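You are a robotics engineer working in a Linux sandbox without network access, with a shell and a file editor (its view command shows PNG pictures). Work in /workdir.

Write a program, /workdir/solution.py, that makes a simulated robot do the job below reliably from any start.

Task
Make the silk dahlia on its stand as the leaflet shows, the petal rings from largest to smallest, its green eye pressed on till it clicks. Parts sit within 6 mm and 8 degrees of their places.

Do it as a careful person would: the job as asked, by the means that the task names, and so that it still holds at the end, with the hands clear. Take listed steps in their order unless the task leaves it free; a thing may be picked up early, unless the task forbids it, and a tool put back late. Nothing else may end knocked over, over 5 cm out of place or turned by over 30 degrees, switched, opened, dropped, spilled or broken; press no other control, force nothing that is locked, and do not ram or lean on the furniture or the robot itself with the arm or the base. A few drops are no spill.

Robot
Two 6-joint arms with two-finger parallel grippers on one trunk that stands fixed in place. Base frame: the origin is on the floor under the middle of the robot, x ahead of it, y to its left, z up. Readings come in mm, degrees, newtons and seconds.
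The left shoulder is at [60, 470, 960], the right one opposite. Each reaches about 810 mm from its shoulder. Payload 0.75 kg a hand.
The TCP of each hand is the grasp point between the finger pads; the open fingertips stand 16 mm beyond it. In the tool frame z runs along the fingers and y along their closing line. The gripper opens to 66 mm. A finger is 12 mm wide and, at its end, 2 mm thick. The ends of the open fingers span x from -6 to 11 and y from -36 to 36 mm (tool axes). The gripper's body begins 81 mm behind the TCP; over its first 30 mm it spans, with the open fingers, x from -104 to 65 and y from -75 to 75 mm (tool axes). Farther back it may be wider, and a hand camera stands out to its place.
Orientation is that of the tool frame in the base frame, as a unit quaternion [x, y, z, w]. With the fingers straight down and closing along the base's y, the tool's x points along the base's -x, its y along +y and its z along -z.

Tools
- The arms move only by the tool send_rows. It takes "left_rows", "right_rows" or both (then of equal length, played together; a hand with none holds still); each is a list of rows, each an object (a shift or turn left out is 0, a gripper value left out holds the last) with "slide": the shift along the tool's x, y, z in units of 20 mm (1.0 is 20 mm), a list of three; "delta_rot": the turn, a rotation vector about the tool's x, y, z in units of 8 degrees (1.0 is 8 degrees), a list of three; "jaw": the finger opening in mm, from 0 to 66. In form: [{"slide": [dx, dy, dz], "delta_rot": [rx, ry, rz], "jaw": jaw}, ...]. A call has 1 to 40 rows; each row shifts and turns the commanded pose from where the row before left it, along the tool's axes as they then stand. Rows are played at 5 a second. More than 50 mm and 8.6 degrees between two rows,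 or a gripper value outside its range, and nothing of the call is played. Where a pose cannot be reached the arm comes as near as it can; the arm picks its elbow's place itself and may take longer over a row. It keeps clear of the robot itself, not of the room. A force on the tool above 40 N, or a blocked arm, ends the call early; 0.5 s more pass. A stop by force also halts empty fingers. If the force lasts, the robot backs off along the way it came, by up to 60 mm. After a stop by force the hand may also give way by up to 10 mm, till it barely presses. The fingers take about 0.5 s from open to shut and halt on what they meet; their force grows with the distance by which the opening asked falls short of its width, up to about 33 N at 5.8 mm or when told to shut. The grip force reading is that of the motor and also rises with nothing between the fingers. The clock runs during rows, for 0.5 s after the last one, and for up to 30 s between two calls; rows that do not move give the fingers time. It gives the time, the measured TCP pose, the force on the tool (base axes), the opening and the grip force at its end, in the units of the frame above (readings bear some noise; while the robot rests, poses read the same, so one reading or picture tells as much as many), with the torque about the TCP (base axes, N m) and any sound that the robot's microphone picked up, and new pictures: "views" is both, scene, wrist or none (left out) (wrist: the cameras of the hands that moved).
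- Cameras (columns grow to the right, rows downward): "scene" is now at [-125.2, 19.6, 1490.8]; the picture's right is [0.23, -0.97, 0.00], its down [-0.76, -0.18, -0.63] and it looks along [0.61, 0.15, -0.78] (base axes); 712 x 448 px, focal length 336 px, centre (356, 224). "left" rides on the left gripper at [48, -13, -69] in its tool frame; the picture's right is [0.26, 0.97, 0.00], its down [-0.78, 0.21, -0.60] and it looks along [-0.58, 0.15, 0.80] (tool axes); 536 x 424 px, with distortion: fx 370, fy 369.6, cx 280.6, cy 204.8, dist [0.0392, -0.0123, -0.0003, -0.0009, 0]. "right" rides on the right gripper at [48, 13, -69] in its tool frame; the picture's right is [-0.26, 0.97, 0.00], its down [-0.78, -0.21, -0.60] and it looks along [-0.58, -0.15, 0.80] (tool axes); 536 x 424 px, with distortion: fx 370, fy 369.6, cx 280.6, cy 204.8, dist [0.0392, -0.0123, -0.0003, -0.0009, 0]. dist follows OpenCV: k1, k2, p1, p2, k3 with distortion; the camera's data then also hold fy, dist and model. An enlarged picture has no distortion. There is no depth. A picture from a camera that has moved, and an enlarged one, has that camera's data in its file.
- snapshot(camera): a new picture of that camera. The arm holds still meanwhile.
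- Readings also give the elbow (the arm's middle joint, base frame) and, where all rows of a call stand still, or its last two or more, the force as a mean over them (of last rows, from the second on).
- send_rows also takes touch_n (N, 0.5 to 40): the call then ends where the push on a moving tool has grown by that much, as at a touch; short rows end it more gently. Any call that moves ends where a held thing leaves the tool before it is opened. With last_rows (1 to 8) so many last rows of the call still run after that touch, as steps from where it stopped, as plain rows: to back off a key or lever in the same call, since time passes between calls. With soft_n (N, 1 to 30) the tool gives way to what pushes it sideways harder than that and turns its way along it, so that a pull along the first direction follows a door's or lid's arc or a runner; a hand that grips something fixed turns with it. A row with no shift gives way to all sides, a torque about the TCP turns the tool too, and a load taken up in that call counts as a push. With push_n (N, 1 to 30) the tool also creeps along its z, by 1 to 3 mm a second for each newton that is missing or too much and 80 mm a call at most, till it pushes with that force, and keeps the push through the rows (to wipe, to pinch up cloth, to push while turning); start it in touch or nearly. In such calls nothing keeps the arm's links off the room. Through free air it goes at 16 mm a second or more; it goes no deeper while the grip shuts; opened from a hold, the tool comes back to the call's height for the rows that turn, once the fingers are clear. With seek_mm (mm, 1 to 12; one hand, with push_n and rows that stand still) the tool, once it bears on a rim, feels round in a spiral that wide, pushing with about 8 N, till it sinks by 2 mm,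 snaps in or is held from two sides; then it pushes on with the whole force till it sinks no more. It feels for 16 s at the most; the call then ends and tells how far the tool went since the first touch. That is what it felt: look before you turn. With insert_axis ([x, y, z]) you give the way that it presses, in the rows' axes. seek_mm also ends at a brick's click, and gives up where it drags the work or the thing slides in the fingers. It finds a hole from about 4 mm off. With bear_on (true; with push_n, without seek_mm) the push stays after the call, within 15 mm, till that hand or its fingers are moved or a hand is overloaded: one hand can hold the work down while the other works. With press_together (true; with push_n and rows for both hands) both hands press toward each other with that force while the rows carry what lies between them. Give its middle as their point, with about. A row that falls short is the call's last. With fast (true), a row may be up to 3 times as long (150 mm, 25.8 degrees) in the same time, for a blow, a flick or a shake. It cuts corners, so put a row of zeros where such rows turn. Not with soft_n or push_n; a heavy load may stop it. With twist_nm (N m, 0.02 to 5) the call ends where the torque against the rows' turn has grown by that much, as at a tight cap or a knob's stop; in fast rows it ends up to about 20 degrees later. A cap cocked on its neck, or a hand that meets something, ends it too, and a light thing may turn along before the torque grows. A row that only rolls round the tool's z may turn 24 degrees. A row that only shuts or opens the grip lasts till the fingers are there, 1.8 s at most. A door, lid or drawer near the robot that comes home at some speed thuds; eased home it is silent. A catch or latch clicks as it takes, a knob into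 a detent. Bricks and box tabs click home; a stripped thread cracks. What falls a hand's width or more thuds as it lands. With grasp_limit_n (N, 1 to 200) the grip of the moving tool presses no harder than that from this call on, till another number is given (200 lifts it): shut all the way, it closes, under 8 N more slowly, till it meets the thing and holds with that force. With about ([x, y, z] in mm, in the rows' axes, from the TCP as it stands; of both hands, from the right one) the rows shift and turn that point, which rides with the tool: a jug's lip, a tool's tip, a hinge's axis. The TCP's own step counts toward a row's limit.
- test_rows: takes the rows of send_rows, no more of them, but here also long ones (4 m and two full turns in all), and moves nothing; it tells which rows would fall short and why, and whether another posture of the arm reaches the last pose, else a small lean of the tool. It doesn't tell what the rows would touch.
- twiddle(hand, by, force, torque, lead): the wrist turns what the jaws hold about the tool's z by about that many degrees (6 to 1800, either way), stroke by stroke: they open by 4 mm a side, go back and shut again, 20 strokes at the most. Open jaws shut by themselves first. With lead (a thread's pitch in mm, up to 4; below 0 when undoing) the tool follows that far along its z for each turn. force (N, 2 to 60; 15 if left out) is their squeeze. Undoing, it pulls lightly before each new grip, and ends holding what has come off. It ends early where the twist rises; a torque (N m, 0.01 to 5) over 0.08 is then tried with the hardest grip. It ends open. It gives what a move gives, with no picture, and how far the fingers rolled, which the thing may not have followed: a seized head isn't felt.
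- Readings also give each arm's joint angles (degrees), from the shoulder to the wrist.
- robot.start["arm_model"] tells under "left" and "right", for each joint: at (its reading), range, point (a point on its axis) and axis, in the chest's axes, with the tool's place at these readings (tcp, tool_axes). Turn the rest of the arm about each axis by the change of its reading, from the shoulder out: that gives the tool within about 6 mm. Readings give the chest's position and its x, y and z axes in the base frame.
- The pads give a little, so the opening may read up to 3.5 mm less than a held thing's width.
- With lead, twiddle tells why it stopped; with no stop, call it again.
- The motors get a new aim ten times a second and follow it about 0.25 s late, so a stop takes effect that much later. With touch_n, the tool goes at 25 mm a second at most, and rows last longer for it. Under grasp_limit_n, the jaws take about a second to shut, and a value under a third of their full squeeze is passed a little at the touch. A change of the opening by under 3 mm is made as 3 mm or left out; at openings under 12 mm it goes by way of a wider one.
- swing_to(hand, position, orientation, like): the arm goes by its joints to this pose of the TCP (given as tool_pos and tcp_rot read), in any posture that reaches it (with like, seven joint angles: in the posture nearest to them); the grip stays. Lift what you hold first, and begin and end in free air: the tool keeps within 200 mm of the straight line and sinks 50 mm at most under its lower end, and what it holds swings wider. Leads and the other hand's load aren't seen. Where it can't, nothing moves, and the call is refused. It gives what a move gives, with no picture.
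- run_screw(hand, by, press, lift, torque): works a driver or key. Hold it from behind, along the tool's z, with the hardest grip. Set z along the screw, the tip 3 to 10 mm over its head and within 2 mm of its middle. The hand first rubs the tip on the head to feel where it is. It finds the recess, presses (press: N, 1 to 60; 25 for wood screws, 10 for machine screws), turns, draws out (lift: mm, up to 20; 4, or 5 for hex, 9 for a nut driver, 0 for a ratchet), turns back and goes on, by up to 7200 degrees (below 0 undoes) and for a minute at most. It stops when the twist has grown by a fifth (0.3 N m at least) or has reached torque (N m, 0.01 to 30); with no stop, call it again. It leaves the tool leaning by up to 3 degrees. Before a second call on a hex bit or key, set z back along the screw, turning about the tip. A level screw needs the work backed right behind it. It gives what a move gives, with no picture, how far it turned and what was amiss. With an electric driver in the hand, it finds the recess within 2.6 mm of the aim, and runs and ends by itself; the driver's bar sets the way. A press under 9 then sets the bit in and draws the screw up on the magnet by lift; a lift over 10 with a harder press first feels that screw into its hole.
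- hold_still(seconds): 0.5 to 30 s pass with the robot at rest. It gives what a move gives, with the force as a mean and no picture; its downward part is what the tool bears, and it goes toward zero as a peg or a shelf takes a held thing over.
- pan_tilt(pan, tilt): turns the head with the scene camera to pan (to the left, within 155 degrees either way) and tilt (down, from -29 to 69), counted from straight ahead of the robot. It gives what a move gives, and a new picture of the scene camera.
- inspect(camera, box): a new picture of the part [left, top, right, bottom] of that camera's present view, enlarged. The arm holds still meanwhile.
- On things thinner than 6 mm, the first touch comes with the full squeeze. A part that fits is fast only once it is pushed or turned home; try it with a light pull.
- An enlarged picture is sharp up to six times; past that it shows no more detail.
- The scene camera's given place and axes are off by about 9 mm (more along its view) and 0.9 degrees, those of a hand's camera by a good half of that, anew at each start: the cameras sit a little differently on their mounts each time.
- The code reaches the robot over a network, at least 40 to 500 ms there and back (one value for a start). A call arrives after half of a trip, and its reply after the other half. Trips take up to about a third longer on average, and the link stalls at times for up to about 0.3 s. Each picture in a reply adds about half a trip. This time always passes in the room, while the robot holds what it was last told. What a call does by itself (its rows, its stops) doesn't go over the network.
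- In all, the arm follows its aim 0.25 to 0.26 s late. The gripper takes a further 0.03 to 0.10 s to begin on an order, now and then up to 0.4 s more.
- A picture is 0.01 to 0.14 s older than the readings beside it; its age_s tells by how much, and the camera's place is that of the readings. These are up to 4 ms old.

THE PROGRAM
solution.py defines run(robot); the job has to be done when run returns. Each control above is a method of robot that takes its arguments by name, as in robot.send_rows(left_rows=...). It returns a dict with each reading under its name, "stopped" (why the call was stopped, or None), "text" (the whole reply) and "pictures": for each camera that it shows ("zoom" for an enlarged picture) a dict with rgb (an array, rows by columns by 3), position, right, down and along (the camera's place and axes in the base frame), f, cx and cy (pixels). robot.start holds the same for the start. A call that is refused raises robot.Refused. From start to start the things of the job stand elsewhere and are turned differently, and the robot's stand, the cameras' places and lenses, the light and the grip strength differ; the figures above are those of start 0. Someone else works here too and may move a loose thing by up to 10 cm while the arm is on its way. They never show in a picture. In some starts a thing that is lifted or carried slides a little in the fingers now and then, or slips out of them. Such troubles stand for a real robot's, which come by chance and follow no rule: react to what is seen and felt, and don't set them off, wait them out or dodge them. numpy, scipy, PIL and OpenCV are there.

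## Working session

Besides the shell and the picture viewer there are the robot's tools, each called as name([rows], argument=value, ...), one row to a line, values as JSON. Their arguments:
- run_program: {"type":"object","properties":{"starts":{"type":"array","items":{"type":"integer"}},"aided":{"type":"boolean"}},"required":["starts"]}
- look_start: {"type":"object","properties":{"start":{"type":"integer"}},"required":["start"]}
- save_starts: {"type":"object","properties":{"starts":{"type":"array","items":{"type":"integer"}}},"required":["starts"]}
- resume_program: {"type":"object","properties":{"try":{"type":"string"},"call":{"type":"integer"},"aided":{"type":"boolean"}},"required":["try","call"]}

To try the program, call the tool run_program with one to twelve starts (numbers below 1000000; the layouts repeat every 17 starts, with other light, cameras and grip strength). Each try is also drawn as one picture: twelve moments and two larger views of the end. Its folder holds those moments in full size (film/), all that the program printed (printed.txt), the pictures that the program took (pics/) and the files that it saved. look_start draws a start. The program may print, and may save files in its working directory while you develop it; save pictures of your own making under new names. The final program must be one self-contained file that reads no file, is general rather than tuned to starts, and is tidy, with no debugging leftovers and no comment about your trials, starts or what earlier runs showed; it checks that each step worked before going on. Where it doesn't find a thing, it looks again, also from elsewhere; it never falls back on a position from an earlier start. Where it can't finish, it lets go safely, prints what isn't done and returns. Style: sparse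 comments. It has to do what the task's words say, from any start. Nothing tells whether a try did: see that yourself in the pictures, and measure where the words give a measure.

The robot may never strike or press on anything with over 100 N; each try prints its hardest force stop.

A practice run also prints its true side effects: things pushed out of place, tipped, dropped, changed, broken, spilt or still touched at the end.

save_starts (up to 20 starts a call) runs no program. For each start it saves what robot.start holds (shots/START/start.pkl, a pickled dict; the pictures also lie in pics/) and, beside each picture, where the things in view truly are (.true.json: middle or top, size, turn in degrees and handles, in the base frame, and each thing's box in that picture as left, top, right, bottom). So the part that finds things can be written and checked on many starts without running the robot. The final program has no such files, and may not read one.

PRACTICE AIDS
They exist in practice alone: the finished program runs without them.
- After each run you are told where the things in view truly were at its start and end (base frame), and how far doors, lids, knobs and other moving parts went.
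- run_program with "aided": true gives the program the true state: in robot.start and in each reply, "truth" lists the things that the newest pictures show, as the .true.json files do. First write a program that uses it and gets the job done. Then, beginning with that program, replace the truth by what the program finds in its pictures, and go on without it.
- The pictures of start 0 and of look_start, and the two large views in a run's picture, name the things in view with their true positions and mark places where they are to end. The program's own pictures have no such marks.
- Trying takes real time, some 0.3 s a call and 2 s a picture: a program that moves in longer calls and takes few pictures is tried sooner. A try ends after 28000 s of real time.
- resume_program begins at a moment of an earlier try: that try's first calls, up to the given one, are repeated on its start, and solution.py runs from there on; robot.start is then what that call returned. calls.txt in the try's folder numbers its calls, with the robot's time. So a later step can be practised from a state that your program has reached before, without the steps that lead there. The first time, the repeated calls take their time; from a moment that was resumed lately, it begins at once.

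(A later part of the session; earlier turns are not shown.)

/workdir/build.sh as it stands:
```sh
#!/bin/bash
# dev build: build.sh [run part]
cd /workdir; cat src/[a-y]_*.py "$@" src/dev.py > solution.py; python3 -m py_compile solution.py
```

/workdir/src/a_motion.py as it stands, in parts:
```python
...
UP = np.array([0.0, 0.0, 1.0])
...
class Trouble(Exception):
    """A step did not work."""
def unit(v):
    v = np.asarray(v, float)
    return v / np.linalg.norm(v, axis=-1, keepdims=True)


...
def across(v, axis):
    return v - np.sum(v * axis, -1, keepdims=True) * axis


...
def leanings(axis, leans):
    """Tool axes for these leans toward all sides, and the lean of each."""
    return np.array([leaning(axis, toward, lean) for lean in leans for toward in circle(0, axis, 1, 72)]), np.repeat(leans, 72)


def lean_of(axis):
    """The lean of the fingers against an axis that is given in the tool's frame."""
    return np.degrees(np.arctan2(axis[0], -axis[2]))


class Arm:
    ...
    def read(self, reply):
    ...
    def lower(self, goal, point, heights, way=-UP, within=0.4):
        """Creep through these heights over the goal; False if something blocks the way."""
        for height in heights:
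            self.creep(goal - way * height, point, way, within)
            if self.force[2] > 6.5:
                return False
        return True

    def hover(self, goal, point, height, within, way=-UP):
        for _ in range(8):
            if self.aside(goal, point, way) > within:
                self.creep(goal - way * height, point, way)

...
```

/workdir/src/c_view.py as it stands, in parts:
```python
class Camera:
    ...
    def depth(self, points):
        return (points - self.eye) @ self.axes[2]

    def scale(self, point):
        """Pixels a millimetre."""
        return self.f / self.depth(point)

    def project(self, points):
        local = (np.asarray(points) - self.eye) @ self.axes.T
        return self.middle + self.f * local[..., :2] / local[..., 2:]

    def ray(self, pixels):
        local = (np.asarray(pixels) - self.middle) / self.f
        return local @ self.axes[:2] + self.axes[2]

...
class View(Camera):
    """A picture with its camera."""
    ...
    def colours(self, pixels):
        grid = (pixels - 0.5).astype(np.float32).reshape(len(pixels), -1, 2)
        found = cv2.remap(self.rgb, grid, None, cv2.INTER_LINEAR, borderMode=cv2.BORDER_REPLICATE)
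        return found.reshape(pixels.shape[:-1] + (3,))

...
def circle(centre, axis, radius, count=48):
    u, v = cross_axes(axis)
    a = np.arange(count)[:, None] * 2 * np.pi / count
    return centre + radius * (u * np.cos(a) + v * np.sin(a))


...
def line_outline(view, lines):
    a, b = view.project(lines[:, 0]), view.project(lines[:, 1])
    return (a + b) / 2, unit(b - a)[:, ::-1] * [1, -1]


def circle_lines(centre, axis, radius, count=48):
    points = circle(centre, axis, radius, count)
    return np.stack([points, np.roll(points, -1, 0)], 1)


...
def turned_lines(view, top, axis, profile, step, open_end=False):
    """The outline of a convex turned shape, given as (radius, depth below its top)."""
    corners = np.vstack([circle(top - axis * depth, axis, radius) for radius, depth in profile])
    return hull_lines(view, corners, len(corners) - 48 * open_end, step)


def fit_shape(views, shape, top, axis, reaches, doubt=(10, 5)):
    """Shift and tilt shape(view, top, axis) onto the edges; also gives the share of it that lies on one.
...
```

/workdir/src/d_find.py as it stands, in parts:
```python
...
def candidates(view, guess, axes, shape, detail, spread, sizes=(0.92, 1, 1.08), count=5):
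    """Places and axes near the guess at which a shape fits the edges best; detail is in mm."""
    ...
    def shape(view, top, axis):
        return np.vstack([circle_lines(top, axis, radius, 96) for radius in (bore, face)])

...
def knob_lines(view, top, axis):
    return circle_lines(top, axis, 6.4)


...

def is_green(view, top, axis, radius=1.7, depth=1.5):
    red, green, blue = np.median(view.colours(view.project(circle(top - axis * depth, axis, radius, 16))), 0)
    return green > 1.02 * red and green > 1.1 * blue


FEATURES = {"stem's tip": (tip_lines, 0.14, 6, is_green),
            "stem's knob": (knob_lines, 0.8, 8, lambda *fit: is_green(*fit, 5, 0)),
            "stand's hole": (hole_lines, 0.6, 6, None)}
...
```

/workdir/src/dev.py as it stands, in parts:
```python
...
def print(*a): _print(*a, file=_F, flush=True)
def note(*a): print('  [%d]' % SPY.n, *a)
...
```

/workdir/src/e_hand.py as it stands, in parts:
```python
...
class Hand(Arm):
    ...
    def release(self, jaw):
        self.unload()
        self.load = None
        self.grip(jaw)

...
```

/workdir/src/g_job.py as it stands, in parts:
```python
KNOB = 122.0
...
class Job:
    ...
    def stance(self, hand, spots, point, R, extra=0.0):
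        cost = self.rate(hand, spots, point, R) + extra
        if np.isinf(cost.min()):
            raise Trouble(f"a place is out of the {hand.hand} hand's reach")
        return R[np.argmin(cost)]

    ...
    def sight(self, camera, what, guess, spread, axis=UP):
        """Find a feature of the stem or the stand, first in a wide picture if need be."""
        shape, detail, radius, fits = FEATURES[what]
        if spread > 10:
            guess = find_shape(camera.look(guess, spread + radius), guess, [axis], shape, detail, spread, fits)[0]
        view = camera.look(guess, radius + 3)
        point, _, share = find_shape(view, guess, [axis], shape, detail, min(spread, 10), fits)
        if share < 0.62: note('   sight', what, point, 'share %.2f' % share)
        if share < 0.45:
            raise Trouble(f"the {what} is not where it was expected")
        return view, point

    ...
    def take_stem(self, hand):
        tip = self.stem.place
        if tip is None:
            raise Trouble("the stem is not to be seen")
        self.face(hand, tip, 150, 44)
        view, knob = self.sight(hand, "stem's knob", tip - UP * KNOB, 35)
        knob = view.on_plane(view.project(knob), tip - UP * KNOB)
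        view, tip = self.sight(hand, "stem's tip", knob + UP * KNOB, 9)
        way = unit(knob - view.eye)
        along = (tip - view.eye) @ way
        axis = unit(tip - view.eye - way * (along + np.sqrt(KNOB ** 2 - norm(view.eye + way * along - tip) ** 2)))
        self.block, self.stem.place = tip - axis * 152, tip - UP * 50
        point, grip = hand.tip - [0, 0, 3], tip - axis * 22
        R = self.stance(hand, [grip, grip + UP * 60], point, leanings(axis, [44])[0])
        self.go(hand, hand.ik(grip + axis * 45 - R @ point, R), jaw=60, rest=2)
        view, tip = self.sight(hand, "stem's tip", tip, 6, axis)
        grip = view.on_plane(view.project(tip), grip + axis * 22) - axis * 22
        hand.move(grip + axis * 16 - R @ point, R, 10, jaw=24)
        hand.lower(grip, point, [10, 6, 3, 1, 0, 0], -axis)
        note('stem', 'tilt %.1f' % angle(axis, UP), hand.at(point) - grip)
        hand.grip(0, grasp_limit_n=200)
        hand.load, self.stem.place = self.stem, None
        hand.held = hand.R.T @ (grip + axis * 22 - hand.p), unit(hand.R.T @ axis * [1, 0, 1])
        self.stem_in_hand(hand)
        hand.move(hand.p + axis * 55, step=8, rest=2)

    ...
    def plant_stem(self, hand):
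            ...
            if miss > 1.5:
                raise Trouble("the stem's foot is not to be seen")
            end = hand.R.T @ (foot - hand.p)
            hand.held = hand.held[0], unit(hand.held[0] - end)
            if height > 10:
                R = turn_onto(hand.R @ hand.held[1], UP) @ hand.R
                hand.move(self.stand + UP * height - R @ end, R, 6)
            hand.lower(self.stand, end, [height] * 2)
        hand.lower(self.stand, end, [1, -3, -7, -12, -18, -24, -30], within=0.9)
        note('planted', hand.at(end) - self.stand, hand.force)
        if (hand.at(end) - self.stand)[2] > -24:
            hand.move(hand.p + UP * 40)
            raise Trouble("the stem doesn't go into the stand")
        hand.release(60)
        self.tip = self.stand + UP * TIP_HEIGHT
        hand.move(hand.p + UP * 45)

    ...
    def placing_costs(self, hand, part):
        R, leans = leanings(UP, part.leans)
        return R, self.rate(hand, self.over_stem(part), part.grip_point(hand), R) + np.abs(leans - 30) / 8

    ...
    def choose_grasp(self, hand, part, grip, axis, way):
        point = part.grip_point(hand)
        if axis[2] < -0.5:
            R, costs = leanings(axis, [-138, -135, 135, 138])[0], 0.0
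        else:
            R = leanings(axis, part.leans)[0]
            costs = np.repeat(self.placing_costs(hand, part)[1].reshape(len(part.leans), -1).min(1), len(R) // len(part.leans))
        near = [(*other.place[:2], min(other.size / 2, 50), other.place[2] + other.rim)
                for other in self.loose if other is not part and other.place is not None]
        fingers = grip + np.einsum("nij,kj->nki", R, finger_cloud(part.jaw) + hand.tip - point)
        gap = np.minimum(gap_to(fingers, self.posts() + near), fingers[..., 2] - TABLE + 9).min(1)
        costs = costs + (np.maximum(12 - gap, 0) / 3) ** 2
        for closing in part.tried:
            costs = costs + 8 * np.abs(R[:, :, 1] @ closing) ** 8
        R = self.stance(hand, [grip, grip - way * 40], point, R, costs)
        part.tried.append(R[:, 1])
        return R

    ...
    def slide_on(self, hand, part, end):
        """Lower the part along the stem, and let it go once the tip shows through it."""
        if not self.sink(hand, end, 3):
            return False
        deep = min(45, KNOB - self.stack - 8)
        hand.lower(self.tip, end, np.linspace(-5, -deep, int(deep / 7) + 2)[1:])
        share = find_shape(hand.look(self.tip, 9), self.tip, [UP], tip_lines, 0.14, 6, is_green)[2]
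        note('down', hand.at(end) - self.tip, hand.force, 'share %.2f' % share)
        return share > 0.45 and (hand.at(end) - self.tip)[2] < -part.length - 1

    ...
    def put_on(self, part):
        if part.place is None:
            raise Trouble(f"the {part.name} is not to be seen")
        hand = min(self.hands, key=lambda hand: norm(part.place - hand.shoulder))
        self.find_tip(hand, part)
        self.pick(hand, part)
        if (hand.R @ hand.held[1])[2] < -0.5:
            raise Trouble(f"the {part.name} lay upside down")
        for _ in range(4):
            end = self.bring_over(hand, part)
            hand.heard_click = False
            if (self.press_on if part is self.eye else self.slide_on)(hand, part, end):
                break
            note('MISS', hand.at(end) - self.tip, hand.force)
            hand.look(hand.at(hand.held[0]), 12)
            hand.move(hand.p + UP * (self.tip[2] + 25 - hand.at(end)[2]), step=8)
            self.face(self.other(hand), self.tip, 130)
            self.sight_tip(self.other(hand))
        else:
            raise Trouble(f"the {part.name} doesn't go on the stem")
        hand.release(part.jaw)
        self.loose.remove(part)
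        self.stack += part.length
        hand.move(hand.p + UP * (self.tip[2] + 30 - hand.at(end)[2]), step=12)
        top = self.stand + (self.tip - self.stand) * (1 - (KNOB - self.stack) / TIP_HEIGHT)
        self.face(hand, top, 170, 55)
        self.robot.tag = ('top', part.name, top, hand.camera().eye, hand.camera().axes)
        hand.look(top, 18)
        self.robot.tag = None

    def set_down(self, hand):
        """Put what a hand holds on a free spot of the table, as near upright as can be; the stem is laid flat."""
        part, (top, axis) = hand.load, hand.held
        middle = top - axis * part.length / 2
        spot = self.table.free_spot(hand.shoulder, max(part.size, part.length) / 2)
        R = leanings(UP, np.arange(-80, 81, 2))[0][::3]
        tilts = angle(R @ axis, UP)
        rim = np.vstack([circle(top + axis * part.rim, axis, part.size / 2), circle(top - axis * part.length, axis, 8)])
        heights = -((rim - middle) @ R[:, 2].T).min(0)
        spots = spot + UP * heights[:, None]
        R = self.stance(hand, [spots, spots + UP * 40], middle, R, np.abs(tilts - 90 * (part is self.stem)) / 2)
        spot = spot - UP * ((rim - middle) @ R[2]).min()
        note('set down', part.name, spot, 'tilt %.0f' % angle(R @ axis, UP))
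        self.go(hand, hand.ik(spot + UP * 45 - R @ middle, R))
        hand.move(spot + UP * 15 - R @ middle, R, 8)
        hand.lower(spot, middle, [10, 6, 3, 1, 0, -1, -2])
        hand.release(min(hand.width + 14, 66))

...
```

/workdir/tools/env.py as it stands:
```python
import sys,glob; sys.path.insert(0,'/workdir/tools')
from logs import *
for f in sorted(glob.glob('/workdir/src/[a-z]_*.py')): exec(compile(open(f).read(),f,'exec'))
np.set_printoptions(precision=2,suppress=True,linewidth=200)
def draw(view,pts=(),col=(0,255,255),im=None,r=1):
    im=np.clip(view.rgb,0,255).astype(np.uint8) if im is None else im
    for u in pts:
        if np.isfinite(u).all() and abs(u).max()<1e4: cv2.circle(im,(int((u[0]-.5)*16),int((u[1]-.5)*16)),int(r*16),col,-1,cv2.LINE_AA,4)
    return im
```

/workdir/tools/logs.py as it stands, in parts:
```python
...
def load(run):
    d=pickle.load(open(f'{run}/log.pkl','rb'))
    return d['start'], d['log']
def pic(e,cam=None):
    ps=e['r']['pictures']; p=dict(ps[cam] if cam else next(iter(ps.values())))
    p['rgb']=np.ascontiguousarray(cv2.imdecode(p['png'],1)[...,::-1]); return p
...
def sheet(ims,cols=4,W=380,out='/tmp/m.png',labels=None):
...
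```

View /tmp/m.png

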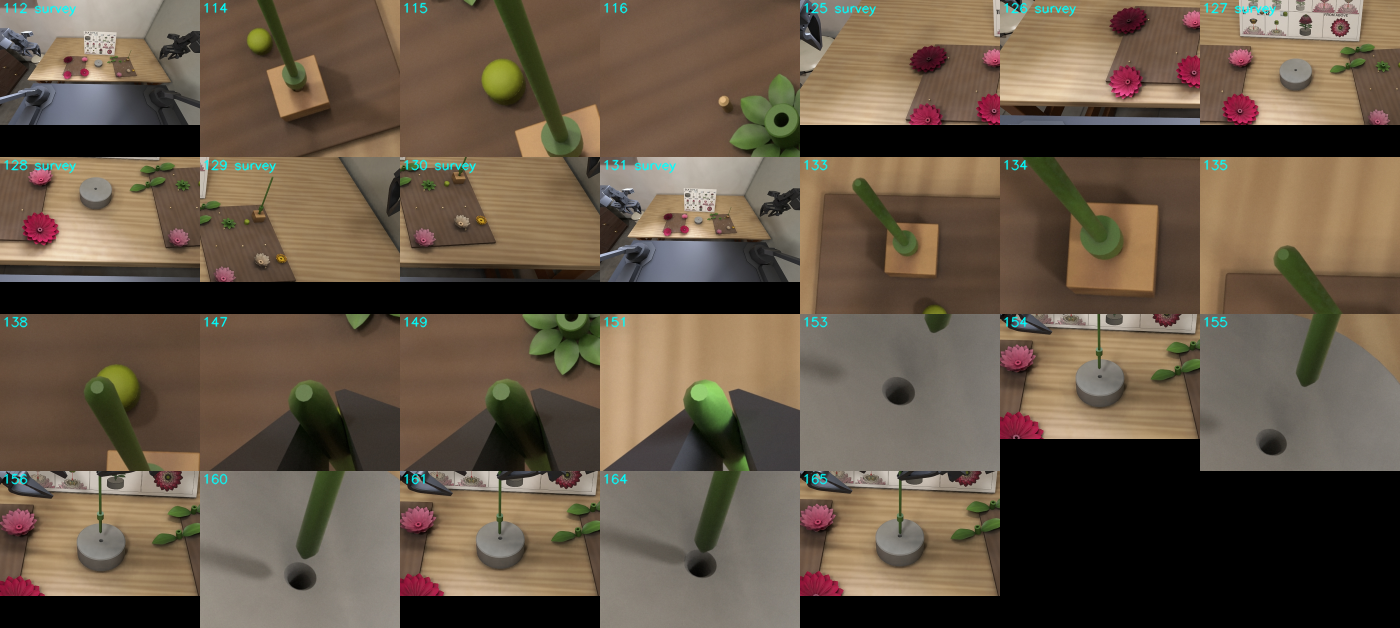

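```bash
cd /workdir; python3 - <<'E'
import re
def sub(f,a,b):
    s=open(f).read(); assert s.count(a)==1,(f,a,s.count(a)); open(f,'w').write(s.replace(a,b))
f='src/d_find.py'
sub(f,'''    return circle_lines(top, axis, 6.4)
''','''    rod = turned_lines(view, top + 30 * axis, axis, ((2.5, 0), (2.5, 30)), 1)
    return np.vstack([circle_lines(top, axis, 6.4), rod[np.abs((rod[:, 1] - rod[:, 0]) @ axis) > 0.1]])
''')
sub(f,'''def is_green(view, top, axis, radius=1.7, depth=1.5):
    red, green, blue = np.median(view.colours(view.project(circle(top - axis * depth, axis, radius, 16))), 0)
    return green > 1.02 * red and green > 1.1 * blue
''','''def is_green(view, top, axis, radius=0.6):
    red, green, blue = np.median(view.colours(view.project(circle(top, axis, radius, 16))), 0)
    return green > 0.97 * red and green > 1.1 * blue
''')
sub(f,'is_green(*fit, 5, 0)','is_green(*fit, 5)')
f='src/g_job.py'
sub(f,'''        if share < 0.62: note('   sight', what, point, 'share %.2f' % share)
        if share < 0.45:''','''        if share < 0.8: note('   sight', what, point, 'share %.2f' % share)
        if share < 0.55:''')
sub(f,'''        hand.lower(self.stand, end, [1, -3, -7,''','''        hand.hover(self.stand, end, 2.5, 0.7)
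        hand.lower(self.stand, end, [1, -3, -7,''')
sub(f,'''        deep = min(45, KNOB - self.stack - 8)
''','''        deep = part.length + 4 if part.outside else min(45, KNOB - self.stack - 8)
''')
sub(f,'''        return share > 0.45 and''','''        return share > 0.55 and''')
sub(f,'''        hand.release(part.jaw)
        self.loose.remove(part)''','''        hand.release(max(hand.width, part.width) + 6)
        self.loose.remove(part)''')
sub(f,'''        if axis[2] < -0.5:
            R, costs = leanings(axis, [-138, -135, 135, 138])[0], 0.0
        else:
            R = leanings(axis, part.leans)[0]
            costs = np.repeat(self.placing_costs(hand, part)[1].reshape(len(part.leans), -1).min(1), len(R) // len(part.leans))
''','''        R = leanings(axis, part.leans)[0]
        costs = np.repeat(self.placing_costs(hand, part)[1].reshape(len(part.leans), -1).min(1), len(R) // len(part.leans))
        if part is self.eye:
            turning = leanings(axis, [-138, -135, -100, -90, 90, 100, 135, 138])[0]
            R, costs = np.vstack([R, turning]), np.r_[costs, np.full(len(turning), 60)]
''')
sub(f,'''        if (hand.R @ hand.held[1])[2] < -0.5:
            raise Trouble(f"the {part.name} lay upside down")
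''','''        if not -20 < lean_of(hand.held[1]) < 70:
            raise Trouble(f"the {part.name} has to be taken anew")
''')
sub(f,'''        R = self.stance(hand, [spots, spots + UP * 40], middle, R, np.abs(tilts - 90 * (part is self.stem)) / 2)
''','''        outward = (R @ axis) @ unit(across(spot - hand.shoulder, UP))
        R = self.stance(hand, [spots, spots + UP * 40], middle, R, np.abs(tilts - 90 * (part is self.stem)) / 2 + 30 * np.maximum(outward + 0.2, 0))
''')
E
cat >> src/dev.py <<'E'
_fs = find_shape
def find_shape(view, guess, axes, shape, *a, **k):
    out = _fs(view, guess, axes, shape, *a, **k)
    if 'SPY' in globals() and shape.__name__ != 'eye_lines':
        SPY.log[-1].setdefault('shape', []).append((shape.__name__, view.eye, view.axes, guess, axes, [x for x in a if not callable(x)], out))
    return out
_fb = find_bore
def find_bore(view, *a):
    out = _fb(view, *a)
    if 'SPY' in globals(): SPY.log[-1].setdefault('bore', []).append((view.eye, view.axes, a, out))
    return out
E
sed -i 's/for f in sorted(glob.glob(.\/workdir\/src\/\[a-z\]_\*.py.))/&/' tools/env.py; ./build.sh /tmp/stub.py; cp /tmp/stub.py tools/stub.py
cat > /tmp/a.py <<'E'
exec(open('/workdir/tools/env.py').read())
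for run,ns in (('runs/038_start2',(114,133,134)),):
  s,L=load(run)
  for n in ns:
    e=L[n-1]; v=View(pic(e))
    t=[t for t in e['r']['truth'] if 'stem' in t['name']]
    k=np.array(t[0]['centre'])-UP*33
    g=v.eye+v.ray(v.size/2)*v.depth(k)
    f=find_shape(v,g,[UP],knob_lines,0.8,35,FEATURES["stem's knob"][3])
    print(n,v.project(f[0]),f[2])
E
python3 /tmp/a.py
```

```text
114 [157.08 106.71] 0.6901408450704225
133 [279.9  227.93] 0.8888888888888888
134 [268.24 209.71] 0.8888888888888888
```

```bash
cd /workdir; cat > /tmp/a.py <<'E'
exec(open('/workdir/tools/env.py').read())
s,L=load('runs/038_start2'); ims=[]
for n in (114,133):
    e=L[n-1]; v=View(pic(e))
    t=[t for t in e['r']['truth'] if 'stem' in t['name']]; print(t)
    k=np.array(t[0]['centre'])-UP*33
    g=v.eye+v.ray(v.size/2)*v.depth(k)
    im=draw(v)
    for top,axis in candidates(v,g,[UP],knob_lines,0.8,35,(0.96,1,1.04),8):
        f=fit_shape([v],knob_lines,top,axis,(max(4,int(1.5*.8*v.scale(g))),2,2),(0.02*v.depth(g),3))
        print('   ',v.project(top),'%.2f'%f[2],is_green(v,*f[:2],5))
        if f[2]>.6: draw(v,line_outline(v,knob_lines(v,*f[:2]))[0],im=im,r=1)
    ims.append(im)
sheet(ims,2,600)
E
python3 /tmp/a.py
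```

```text
[{'name': 'dahlia stem', 'centre': [557.0, -357.0, 837.0], 'size': [13.0, 13.0, 178.0], 'yaw': -85.0, 'tilt': 2, 'foot_top_z': [748.0, 926.0]}]
    [156.95 108.28] 0.70 True
    [234.46 283.66] 0.39 False
    [250.77 198.01] 0.70 True
    [271.17 251.03] 0.48 False
    [209.98 206.17] 0.40 False
    [369.07 230.64] 0.45 False
    [287.48 181.7 ] 0.32 False
    [267.09 128.68] 0.44 False
[{'name': 'dahlia stem', 'centre': [557.0, -357.0, 837.0], 'size': [13.0, 13.0, 178.0], 'yaw': -85.0, 'tilt': 2, 'foot_top_z': [748.0, 926.0]}]
    [280.72 228.77] 0.89 True
    [340.43 208.86] 0.44 False
    [236.92 276.54] 0.43 False
    [336.45 292.47] 0.38 False
    [252.85 288.49] 0.37 False
    [221.    69.52] 0.47 False
    [292.66  73.5 ] 0.54 False
    [169.24 157.11] 0.39 False
```

View /tmp/m.png

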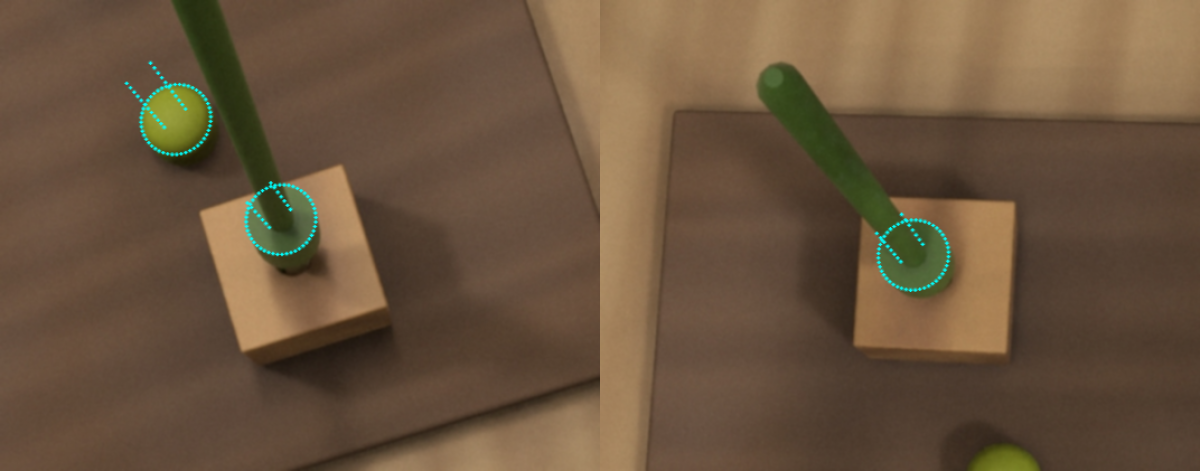

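```bash
cd /workdir; python3 - <<'E'
def sub(f,a,b):
    s=open(f).read(); assert s.count(a)==1,(f,a,s.count(a)); open(f,'w').write(s.replace(a,b))
f='src/d_find.py'
sub(f,'''    rod = turned_lines(view, top + 30 * axis, axis, ((2.5, 0), (2.5, 30)), 1)
    return np.vstack([circle_lines(top, axis, 6.4), rod[np.abs((rod[:, 1] - rod[:, 0]) @ axis) > 0.1]])
''','''    return circle_lines(top, axis, 6.4)
''')
sub(f,'''green > 0.97 * red and green > 1.1 * blue''','''green > 0.97 * red and 0.36 * green < blue < 0.9 * green''')
sub('src/g_job.py','''tip - UP * KNOB, 35)''','''tip - UP * KNOB, 22)''')
E
cat > tools/sub.py <<'E'
def sub(f,a,b):
    f='/workdir/src/'+f
    s=open(f).read(); assert s.count(a)==1,(f,a,s.count(a)); open(f,'w').write(s.replace(a,b))
E
./build.sh tools/stub.py
```

```text
(no output)
```

run_program(starts=[18,20,22,23,25,30], aided=true)

```text
start 18: the program ran to its end; ended at 1246 s after 933 calls; force stops 0; side effects: dahlia button is still touched; picture: runs/039_start18/film.png
truly, at the start (base frame, mm): flower stand middle [397.0, -22.0, 760.0], turned 150.0 degrees; dahlia stem middle [570.0, -413.0, 837.0], turned -90.0 degrees; dahlia leaf collar middle [532.0, -295.0, 757.0], turned -90.0 degrees; dahlia leaf collar middle [599.0, -295.0, 757.0], turned -90.0 degrees; dahlia calyx middle [464.0, -254.0, 754.0], turned -90.0 degrees; petal ring middle [564.0, 324.0, 754.0], turned -108.0 degrees; petal ring middle [366.0, 146.0, 758.0], turned -164.0 degrees; petal ring middle [299.0, 351.0, 757.0], turned -160.0 degrees; petal ring middle [561.0, 175.0, 761.0], turned -135.0 degrees; petal ring middle [349.0, -265.0, 762.0], turned 27.0 degrees; petal ring middle [418.0, -447.0, 760.0], turned 105.0 degrees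; stamen crown middle [523.0, -434.0, 755.0], turned 156.0 degrees; flower eye middle [593.0, -478.0, 747.0], turned -56.0 degrees; dahlia trimmings board middle [483.0, -334.0, 757.0], turned -90.0 degrees; dahlia parts board middle [452.0, 232.0, 747.0], turned -93.0 degrees
truly, at the end (base frame, mm): flower stand middle [397.0, -22.0, 760.0], turned 150.0 degrees; dahlia leaf collar middle [398.0, -23.0, 811.0], turned 53.0 degrees; dahlia leaf collar middle [397.0, -24.0, 829.0], turned 150.0 degrees; petal ring middle [398.0, -24.0, 856.0], turned 58.0 degrees; petal ring middle [399.0, -25.0, 869.0], turned -101.0 degrees; petal ring middle [399.0, -25.0, 881.0], turned 33.0 degrees; petal ring middle [398.0, -26.0, 891.0], turned -160.0 degrees; petal ring middle [399.0, -26.0, 900.0], turned -51.0 degrees; petal ring middle [399.0, -26.0, 907.0], turned 70.0 degrees; stamen crown middle [399.0, -26.0, 911.0], turned -111.0 degrees; flower eye middle [548.0, -504.0, 774.0], turned 172.0 degrees; dahlia trimmings board middle [481.0, -335.0, 757.0], turned -90.0 degrees
.py", line 1353, in run
    Job(robot).work()
    ~~~~~~~~~~~~~~~^^
  File "solution.py", line 1347, in work
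    self.attempt(self.put_on, part)
    ~~~~~~~~~~~~^^^^^^^^^^^^^^^^^^^
  File "solution.py", line 1332, in attempt
    raise Trouble(reason)
<run_path>.Trouble: the eye has to be taken anew

start 20: the program ran to its end; ended at 1194 s after 817 calls; force stops 0; side effects: none; picture: runs/039_start20/film.png
truly, at the start (base frame, mm): flower stand middle [493.0, 19.0, 760.0], turned -158.0 degrees; dahlia stem middle [552.0, -358.0, 837.0], turned -90.0 degrees; dahlia leaf collar middle [331.0, -362.0, 757.0], turned -92.0 degrees; dahlia leaf collar middle [609.0, -172.0, 757.0], turned 76.0 degrees; dahlia calyx middle [495.0, -223.0, 754.0], turned -100.0 degrees; petal ring middle [528.0, 413.0, 753.0], turned 37.0 degrees; petal ring middle [399.0, 179.0, 758.0], turned 96.0 degrees; petal ring middle [328.0, 416.0, 759.0], turned 157.0 degrees; petal ring middle [550.0, 214.0, 761.0], turned -90.0 degrees; petal ring middle [317.0, -190.0, 762.0], turned -174.0 degrees; petal ring middle [626.0, -331.0, 754.0], turned -90.0 degrees; stamen crown middle [555.0, -305.0, 755.0], turned 24.0 degrees; flower eye middle [477.0, -354.0, 755.0], turned -81.0 degrees; dahlia parts board middle [465.0, 290.0, 747.0], turned -90.0 degrees; dahlia trimmings board middle [465.0, -280.0, 757.0], turned -90.0 degrees
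truly, at the end (base frame, mm): flower stand middle [493.0, 19.0, 760.0], turned -158.0 degrees; dahlia stem middle [493.0, 17.0, 835.0], turned -146.0 degrees; dahlia leaf collar middle [493.0, 17.0, 811.0], turned 127.0 degrees; dahlia leaf collar middle [493.0, 18.0, 829.0], turned 138.0 degrees; petal ring middle [493.0, 17.0, 856.0], turned -152.0 degrees; petal ring middle [493.0, 17.0, 869.0], turned -150.0 degrees; petal ring middle [494.0, 16.0, 881.0], turned -43.0 degrees; petal ring middle [494.0, 16.0, 891.0], turned -55.0 degrees; petal ring middle [493.0, 15.0, 900.0], turned -9.0 degrees; petal ring middle [626.0, -331.0, 754.0], turned -90.0 degrees; stamen crown middle [555.0, -305.0, 755.0], turned 24.0 degrees; flower eye middle [477.0, -354.0, 755.0], turned -82.0 degrees; dahlia trimmings board middle [465.0, -280.0, 757.0], turned -90.0 degrees; dahlia leaflet middle [772.0, 11.0, 873.0], turned -87.0 degrees; dahlia parts board middle [465.0, 290.0, 747.0], turned -90.0 degrees
353, in run
    Job(robot).work()
    ~~~~~~~~~~~~~~~^^
  File "solution.py", line 1347, in work
    self.attempt(self.put_on, part)
    ~~~~~~~~~~~~^^^^^^^^^^^^^^^^^^^
  File "solution.py", line 1332, in attempt
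    raise Trouble(reason)
<run_path>.Trouble: a place is out of the right hand's reach

start 22: the program ran to its end; ended at 1223 s after 823 calls; force stops 0; side effects: none; picture: runs/039_start22/film.png
truly, at the start (base frame, mm): flower stand middle [405.0, -38.0, 760.0], turned -141.0 degrees; dahlia stem middle [558.0, -400.0, 837.0], turned -89.0 degrees; dahlia leaf collar middle [516.0, -283.0, 757.0], turned -89.0 degrees; dahlia leaf collar middle [583.0, -281.0, 757.0], turned -89.0 degrees; dahlia calyx middle [447.0, -244.0, 754.0], turned -89.0 degrees; petal ring middle [580.0, 367.0, 754.0], turned 178.0 degrees; petal ring middle [378.0, 138.0, 758.0], turned 118.0 degrees; petal ring middle [408.0, 365.0, 760.0], turned 174.0 degrees; petal ring middle [559.0, 180.0, 761.0], turned -61.0 degrees; petal ring middle [305.0, -257.0, 756.0], turned 18.0 degrees; petal ring middle [366.0, -424.0, 760.0], turned -12.0 degrees; stamen crown middle [465.0, -462.0, 747.0], turned -39.0 degrees; flower eye middle [514.0, -370.0, 755.0], turned 52.0 degrees; dahlia trimmings board middle [469.0, -324.0, 757.0], turned -89.0 degrees; dahlia parts board middle [448.0, 256.0, 747.0], turned -88.0 degrees; dahlia leaflet middle [756.0, -17.0, 873.0], turned -88.0 degrees
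truly, at the end (base frame, mm): flower stand middle [405.0, -38.0, 760.0], turned -141.0 degrees; dahlia leaf collar middle [404.0, -39.0, 811.0], turned 65.0 degrees; dahlia leaf collar middle [404.0, -39.0, 829.0], turned 127.0 degrees; petal ring middle [404.0, -40.0, 856.0], turned 97.0 degrees; petal ring middle [404.0, -41.0, 869.0], turned -163.0 degrees; petal ring middle [404.0, -41.0, 881.0], turned 20.0 degrees; petal ring middle [404.0, -40.0, 891.0], turned -97.0 degrees; petal ring middle [404.0, -41.0, 900.0], turned 134.0 degrees; petal ring middle [404.0, -41.0, 907.0], turned -63.0 degrees; stamen crown middle [404.0, -41.0, 911.0], turned -176.0 degrees; flower eye middle [403.0, -42.0, 924.0], turned 84.0 degrees; dahlia trimmings board middle [469.0, -324.0, 757.0], turned -89.0 degrees; dahlia parts board middle [448.0, 256.0, 747.0], turned -88.0 degrees

start 23: the program ran to its end; ended at 1435 s after 905 calls; force stops 0; side effects: none; picture: runs/039_start23/film.png
truly, at the start (base frame, mm): flower stand middle [440.0, -38.0, 760.0], turned -58.0 degrees; dahlia stem middle [552.0, -358.0, 837.0], turned -90.0 degrees; dahlia leaf collar middle [513.0, -240.0, 757.0], turned -90.0 degrees; dahlia leaf collar middle [594.0, -199.0, 757.0], turned -117.0 degrees; dahlia calyx middle [445.0, -200.0, 754.0], turned -90.0 degrees; petal ring middle [625.0, 350.0, 748.0], turned 108.0 degrees; petal ring middle [327.0, 261.0, 758.0], turned 83.0 degrees; petal ring middle [446.0, 400.0, 760.0], turned 42.0 degrees; petal ring middle [447.0, 242.0, 761.0], turned 71.0 degrees; petal ring middle [312.0, -147.0, 755.0], turned 174.0 degrees; petal ring middle [627.0, -315.0, 754.0], turned -18.0 degrees; stamen crown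 middle [591.0, -390.0, 755.0], turned 95.0 degrees; flower eye middle [452.0, -376.0, 755.0], turned 25.0 degrees; dahlia trimmings board middle [465.0, -280.0, 757.0], turned -90.0 degrees; dahlia parts board middle [450.0, 331.0, 747.0], turned -94.0 degrees
truly, at the end (base frame, mm): flower stand middle [440.0, -38.0, 760.0], turned -58.0 degrees; dahlia leaf collar middle [440.0, -36.0, 811.0], turned -105.0 degrees; dahlia leaf collar middle [440.0, -36.0, 829.0], turned -90.0 degrees; petal ring middle [440.0, -36.0, 856.0], turned 141.0 degrees; petal ring middle [440.0, -36.0, 869.0], turned -95.0 degrees; petal ring middle [440.0, -35.0, 881.0], turned 164.0 degrees; petal ring middle [440.0, -35.0, 891.0], turned -78.0 degrees; petal ring middle [440.0, -34.0, 900.0], turned 37.0 degrees; petal ring middle [440.0, -34.0, 907.0], turned 83.0 degrees; stamen crown middle [441.0, -35.0, 911.0], turned 120.0 degrees; flower eye middle [440.0, -34.0, 921.0], turned -49.0 degrees; dahlia parts board middle [450.0, 331.0, 747.0], turned -94.0 degrees; dahlia trimmings board middle [464.0, -280.0, 757.0], turned -90.0 degrees

start 25: the program ran to its end; ended at 1251 s after 712 calls; force stops 0; side effects: none; picture: runs/039_start25/film.png
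truly, at the start (base frame, mm): flower stand middle [469.0, -54.0, 760.0], turned -163.0 degrees; dahlia stem middle [552.0, -358.0, 837.0], turned -90.0 degrees; dahlia leaf collar middle [513.0, -240.0, 757.0], turned -90.0 degrees; dahlia leaf collar middle [613.0, -176.0, 757.0], turned 92.0 degrees; dahlia calyx middle [441.0, -162.0, 754.0], turned 95.0 degrees; petal ring middle [591.0, 420.0, 754.0], turned -49.0 degrees; petal ring middle [424.0, 172.0, 756.0], turned 95.0 degrees; petal ring middle [330.0, 310.0, 760.0], turned 22.0 degrees; petal ring middle [594.0, 183.0, 761.0], turned 129.0 degrees; petal ring middle [355.0, -181.0, 762.0], turned 101.0 degrees; petal ring middle [459.0, -412.0, 754.0], turned 140.0 degrees; stamen crown middle [621.0, -350.0, 752.0], turned 120.0 degrees; dahlia trimmings board middle [465.0, -280.0, 757.0], turned -90.0 degrees; dahlia parts board middle [474.0, 300.0, 747.0], turned -89.0 degrees
truly, at the end (base frame, mm): flower stand middle [469.0, -54.0, 760.0], turned -163.0 degrees; dahlia leaf collar middle [470.0, -55.0, 811.0], turned -118.0 degrees; dahlia leaf collar middle [471.0, -55.0, 829.0], turned 129.0 degrees; petal ring middle [471.0, -55.0, 856.0], turned -22.0 degrees; petal ring middle [471.0, -56.0, 869.0], turned 111.0 degrees; petal ring middle [471.0, -55.0, 881.0], turned 161.0 degrees; petal ring middle [471.0, -56.0, 891.0], turned 132.0 degrees; petal ring middle [472.0, -56.0, 900.0], turned -72.0 degrees; petal ring middle [471.0, -57.0, 907.0], turned 0.0 degrees; stamen crown middle [472.0, -56.0, 911.0], turned 114.0 degrees; dahlia parts board middle [474.0, 300.0, 747.0], turned -89.0 degrees

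start 30: the program ran to its end; ended at 825 s after 504 calls; force stops 0; side effects: none; picture: runs/039_start30/film.png
truly, at the start (base frame, mm): flower stand middle [378.0, 20.0, 760.0], turned -20.0 degrees; dahlia stem middle [502.0, -308.0, 837.0], turned -90.0 degrees; dahlia leaf collar middle [463.0, -190.0, 757.0], turned -90.0 degrees; dahlia leaf collar middle [579.0, -160.0, 751.0], turned 91.0 degrees; dahlia calyx middle [255.0, -353.0, 749.0], turned -8.0 degrees; petal ring middle [530.0, 423.0, 754.0], turned 68.0 degrees; petal ring middle [381.0, 241.0, 758.0], turned -79.0 degrees; petal ring middle [363.0, 373.0, 760.0], turned 116.0 degrees; petal ring middle [516.0, 252.0, 761.0], turned -79.0 degrees; petal ring middle [295.0, -112.0, 762.0], turned 135.0 degrees; petal ring middle [296.0, -227.0, 760.0], turned 45.0 degrees; stamen crown middle [536.0, -264.0, 755.0], turned 96.0 degrees; flower eye middle [310.0, -297.0, 755.0], turned 57.0 degrees; dahlia parts board middle [419.0, 311.0, 747.0], turned -79.0 degrees; dahlia trimmings board middle [415.0, -230.0, 757.0], turned -90.0 degrees; dahlia leaflet middle [739.0, 70.0, 873.0], turned -85.0 degrees
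truly, at the end (base frame, mm): flower stand middle [378.0, 20.0, 760.0], turned -20.0 degrees; dahlia stem middle [379.0, 21.0, 835.0], turned -78.0 degrees; dahlia leaf collar middle [539.0, -474.0, 749.0], turned -159.0 degrees; dahlia leaf collar middle [579.0, -160.0, 751.0], turned 91.0 degrees; dahlia calyx middle [255.0, -353.0, 749.0], turned -8.0 degrees; petal ring middle [530.0, 423.0, 754.0], turned 68.0 degrees; petal ring middle [381.0, 241.0, 758.0], turned -79.0 degrees; petal ring middle [363.0, 373.0, 760.0], turned 116.0 degrees; petal ring middle [516.0, 252.0, 761.0], turned -79.0 degrees; petal ring middle [295.0, -112.0, 762.0], turned 135.0 degrees; petal ring middle [296.0, -227.0, 760.0], turned 45.0 degrees; stamen crown middle [536.0, -264.0, 755.0], turned 96.0 degrees; flower eye middle [310.0, -297.0, 755.0], turned 57.0 degrees; dahlia trimmings board middle [415.0, -230.0, 757.0], turned -90.0 degrees; dahlia parts board middle [419.0, 311.0, 747.0], turned -79.0 degrees
", line 1353, in run
    Job(robot).work()
    ~~~~~~~~~~~~~~~^^
  File "solution.py", line 1347, in work
    self.attempt(self.put_on, part)
    ~~~~~~~~~~~~^^^^^^^^^^^^^^^^^^^
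  File "solution.py", line 1332, in attempt
    raise Trouble(reason)
<run_path>.Trouble: the first leaf collar has moved
```

```bash
cd /workdir; cat > tools/t.sh <<'E'
#!/bin/bash
# t.sh RUNPREFIX: only the unusual lines
for d in /workdir/runs/$1*; do echo "#### $d"; grep -E "^==|TROUBLE|MISS|STOP|HEARD|SURVEY|sight|set down|pressed|END|in hand.*(moved ([2-9]|[1-9][0-9])|turned ([6-9]|[1-9][0-9])|mark 0\.[0-3])|NOTE" $d/notes.txt | awk '/^==/{h=$0;next}{if(h){print h;h=""};print}' | cut -c1-${2:-130}; done
E
chmod +x tools/t.sh; tools/t.sh 039
```

```text
#### /workdir/runs/039_start18
== align []
  [97]    sight stand's hole [400.12 -19.42 781.1 ] share 0.72
  [99]    sight stand's hole [400.15 -19.04 781.13] share 0.75
  [103]    sight stand's hole [402.29 -29.4  777.49] share 0.70
  [105]    sight stand's hole [402.85 -29.87 776.92] share 0.70
== set_stem []
  [140]    sight stand's hole [413.38 -24.05 752.56] share 0.78
  [147] TROUBLE the stem's foot is not to be seen
== put_on ['48 mm ring']
  [617] in hand [ 1.31 -0.63 23.52] moved 2.5 turned 4.2 lean 34.2 side 3.6 mark 1.00 45.1
== put_on ['stamen crown']
  [659] in hand [ 3.45  0.5  19.17] moved 2.3 turned 5.9 lean 34.6 side -0.1 mark 0.90 27.6
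== put_on ['eye']
  [690] TROUBLE the eye has moved
  [707] SURVEY eye [ 593. -478.  762.] [528.0, -530.0, 747.0] 180
  [727] in hand [-0.81  0.08 19.93] moved 3.0 turned 5.1 lean -141.9 side -2.9 mark 0.67 15.0
  [729] TROUBLE the eye has to be taken anew
  [734] set down eye [ 400.   -130.    746.25] tilt 102
  [757] SURVEY eye [ 528. -530.  762.] [402.0, -130.0, 748.0] 90
  [778] in hand [ 8.27  0.2  13.74] moved 2.4 turned 1.0 lean 99.4 side -0.1 mark 0.68 15.0
  [780] TROUBLE the eye has to be taken anew
  [785] set down eye [ 540.   -500.    747.53] tilt 57
  [807] SURVEY eye [ 402. -130.  762.] [536.0, -498.0, 748.0] 90
  [828] in hand [ 8.11  0.22 11.09] moved 2.5 turned 0.5 lean 89.6 side -0.2 mark 0.74 15.0
  [830] TROUBLE the eye has to be taken anew
  [835] set down eye [ 400.   -130.    747.63] tilt 50
  [858] SURVEY eye [ 536. -498.  762.] [397.0, -128.0, 748.0] 86
  [884] TROUBLE the eye has to be taken anew
  [889] set down eye [ 540.   -500.    747.25] tilt 64
  [912] SURVEY eye [ 397. -128.  762.] [549.0, -504.0, 748.0] 88
  [933] TROUBLE the eye has to be taken anew
END calls 933 cpu 65
#### /workdir/runs/039_start20
== align []
  [96]    sight stand's hole [501.64  20.31 777.5 ] share 0.74
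  [98]    sight stand's hole [501.43  20.6  776.5 ] share 0.71
  [102]    sight stand's hole [504.62   8.7  782.99] share 0.62
  [104]    sight stand's hole [504.79   8.29 782.89] share 0.71
== set_stem []
  [132]    sight stem's tip [ 555.48 -360.58  929.43] share 0.71
  [139]    sight stand's hole [496.54  15.41 777.59] share 0.78
  [140]    sight stand's hole [482.87  15.88 810.96] share 0.65
  [151] TROUBLE the stem's foot is not to be seen
  [170]    sight stem's tip [490.1   14.88 976.1 ] share 0.77
  [172]    sight stand's hole [496.36  15.38 777.32] share 0.79
  [173]    sight stand's hole [532.21  12.53 752.49] share 0.61
  [175] TROUBLE the stem's foot is not to be seen
  [192]    sight stem's tip [ 246.94 -470.94 1094.09] share 0.76
  [197]    sight stand's hole [540.43  16.68 734.05] share 0.71
  [203] TROUBLE the stem's foot is not to be seen
  [224]    sight stand's hole [496.77  15.61 778.47] share 0.74
  [225]    sight stand's hole [526.83  16.51 749.8 ] share 0.79
== put_on ['48 mm ring']
  [669] TROUBLE a place is out of the right hand's reach
  [695] TROUBLE a place is out of the right hand's reach
  [730] TROUBLE a place is out of the right hand's reach
  [756] TROUBLE a place is out of the right hand's reach
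  [782] TROUBLE a place is out of the right hand's reach
  [817] TROUBLE a place is out of the right hand's reach
END calls 817 cpu 60
#### /workdir/runs/039_start22
== align []
  [98]    sight stand's hole [407.53 -30.76 781.43] share 0.65
  [100]    sight stand's hole [407.99 -30.05 781.64] share 0.72
  [104]    sight stand's hole [413.56 -44.33 775.29] share 0.65
  [106]    sight stand's hole [413.87 -44.84 775.42] share 0.75
== set_stem []
  [139]    sight stand's hole [401.15 -35.03 781.84] share 0.78
  [151] TROUBLE the stem's foot is not to be seen
  [168]    sight stem's tip [ 249.69 -470.04 1099.33] share 0.80
  [172]    sight stand's hole [400.86 -35.45 781.57] share 0.79
  [180] TROUBLE the stem's foot is not to be seen
  [201]    sight stand's hole [401.42 -35.05 782.47] share 0.75
== put_on ['96 mm ring']
  [492] in hand [ 3.53  0.15 14.76] moved 2.0 turned 0.5 lean 30.2 side 0.2 mark 0.98 12.1
== put_on ['stamen crown']
  [688] in hand [ 2.22  0.36 19.25] moved 0.1 turned 1.6 lean 29.8 side -2.3 mark 0.36 27.5
  [688] TROUBLE the stamen crown sits badly in the fingers
  [693] set down stamen crown [ 540.   -490.    741.47] tilt 11
  [715] SURVEY stamen crown [ 465. -462.  754.] [538.0, -494.0, 747.0] 0
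  [734] in hand [ 5.71  0.24 19.16] moved 3.7 turned 2.3 lean 24.6 side -1.9 mark 0.92 27.7
== put_on ['eye']
  [808] HEARD snap
  [808] pressed [ 0.6   0.8  -9.27] [-4.5 -4.2 22.2]
END calls 823 cpu 52
#### /workdir/runs/039_start23
== align []
  [95]    sight stand's hole [441.58 -33.07 779.85] share 0.72
  [97]    sight stand's hole [441.69 -32.81 779.  ] share 0.72
  [101]    sight stand's hole [438.39 -34.48 775.17] share 0.75
  [103]    sight stand's hole [438.77 -35.12 774.99] share 0.68
== set_stem []
  [136]    sight stand's hole [438.15 -35.94 779.68] share 0.76
== put_on ['first leaf collar']
  [207] MISS [ 0.46 -0.17  1.18] [6.4 5.6 7.1]
== put_on ['124 mm ring']
  [384] in hand [-1.45  0.36 21.3 ] moved 8.1 turned 21.7 lean 21.3 side 18.6 mark 0.45 12.2
  [386] in hand [ 2.49  0.01 14.26] moved 8.1 turned 21.4 lean 29.2 side -1.0 mark 0.84 12.2
  [395] in hand [ 1.47 -0.07 16.47] moved 2.5 turned 25.4 lean 11.8 side 17.6 mark 0.45 12.2
  [395] TROUBLE the 124 mm ring doesn't keep still in the fingers
  [397] set down 124 mm ring [340.    80.   749.08] tilt 18
  [420] SURVEY 124 mm ring [625. 350. 757.] [342.0, 80.0, 746.0] 0
  [453] in hand [-0.83  0.18 19.04] moved 5.8 turned 25.9 lean 12.7 side 20.7 mark 0.44 12.3
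  [455] in hand [ 1.81  0.05 14.01] moved 5.7 turned 26.5 lean 28.9 side -0.1 mark 0.78 12.3
  [466] in hand [-0.    0.06 17.64] moved 4.1 turned 27.1 lean 10.1 side 19.7 mark 0.39 12.3
  [466] TROUBLE the 124 mm ring sits badly in the fingers
  [468] set down 124 mm ring [540.   530.   742.86] tilt 10
  [492] SURVEY 124 mm ring [342.  80. 757.] [544.0, 526.0, 746.0] 0
== put_on ['96 mm ring']
  [605] in hand [-0.85  0.17 18.08] moved 5.0 turned 25.7 lean 19.5 side 20.9 mark 0.49 13.0
  [608] in hand [ 1.57  0.09 13.66] moved 5.0 turned 24.3 lean 29.6 side -0.8 mark 0.84 13.0
== put_on ['62 mm ring']
  [703] in hand [-2.61  1.43 22.56] moved 2.8 turned 5.2 lean 29.9 side -5.2 mark 1.00 60.1
== put_on ['stamen crown']
  [813] MISS [ 0.63  0.34 -6.52] [6.1 4.1 0.9]
== put_on ['eye']
  [892] HEARD snap
  [892] pressed [ -0.34   0.   -10.72] [ 2.5  2.8 11.1]
END calls 905 cpu 55
#### /workdir/runs/039_start25
== align []
  [95]    sight stand's hole [460.2  -60.33 781.93] share 0.71
  [97]    sight stand's hole [460.19 -59.85 781.64] share 0.69
  [101]    sight stand's hole [466.53 -51.03 775.45] share 0.76
  [103]    sight stand's hole [466.69 -51.46 775.47] share 0.66
== set_stem []
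  [136]    sight stand's hole [468.01 -55.72 781.77] share 0.69
  [144] TROUBLE the stem's foot is not to be seen
  [163]    sight stand's hole [468.   -55.17 781.63] share 0.69
== put_on ['62 mm ring']
  [547] in hand [-1.66  2.02 23.15] moved 3.3 turned 6.5 lean 26.8 side -5.5 mark 0.98 59.2
== put_on ['eye']
  [699] HEARD snap
  [699] pressed [ 0.28  0.65 -9.87] [ 2.   4.7 15.5]
END calls 712 cpu 47
#### /workdir/runs/039_start30
== align []
  [97]    sight stand's hole [374.23  19.68 777.4 ] share 0.66
  [101]    sight stand's hole [382.54  19.66 779.68] share 0.71
  [103]    sight stand's hole [382.67  19.16 779.82] share 0.69
== set_stem []
  [135]    sight stand's hole [378.29  22.54 778.39] share 0.76
  [155] TROUBLE the stem doesn't go into the stand
  [170]    sight stem's tip [ 247.08 -467.7  1091.61] share 0.77
  [182] TROUBLE the stem's foot is not to be seen
  [202]    sight stand's hole [396.57  22.53 751.24] share 0.42
  [202] TROUBLE the stand's hole is not where it was expected
  [221]    sight stand's hole [378.22  22.62 778.08] share 0.79
  [222]    sight stand's hole [351.39  24.15 808.16] share 0.55
  [224] TROUBLE the stem's foot is not to be seen
  [239]    sight stem's tip [ 250.16 -470.4  1097.78] share 0.79
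  [251] TROUBLE the stem's foot is not to be seen
  [266]    sight stem's tip [ 245.87 -469.78 1096.35] share 0.73
  [270]    sight stand's hole [378.21  22.45 778.08] share 0.78
== put_on ['first leaf collar']
  [331] TROUBLE the first leaf collar is not in the fingers
  [367] in hand [ 1.79  0.05 15.69] moved 4.8 turned 1.3 lean 26.7 side 0.5 mark 0.00 11.2
  [367] TROUBLE the first leaf collar sits badly in the fingers
  [372] set down first leaf collar [ 540.   -470.    747.27] tilt 10
  [389] SURVEY first leaf collar [ 463. -190.  766.] [539.0, -474.0, 749.0] 0
  [412] TROUBLE the first leaf collar is not in the fingers
  [438] TROUBLE the first leaf collar has moved
  [478] TROUBLE the first leaf collar is not in the fingers
  [504] TROUBLE the first leaf collar has moved
END calls 504 cpu 38
```

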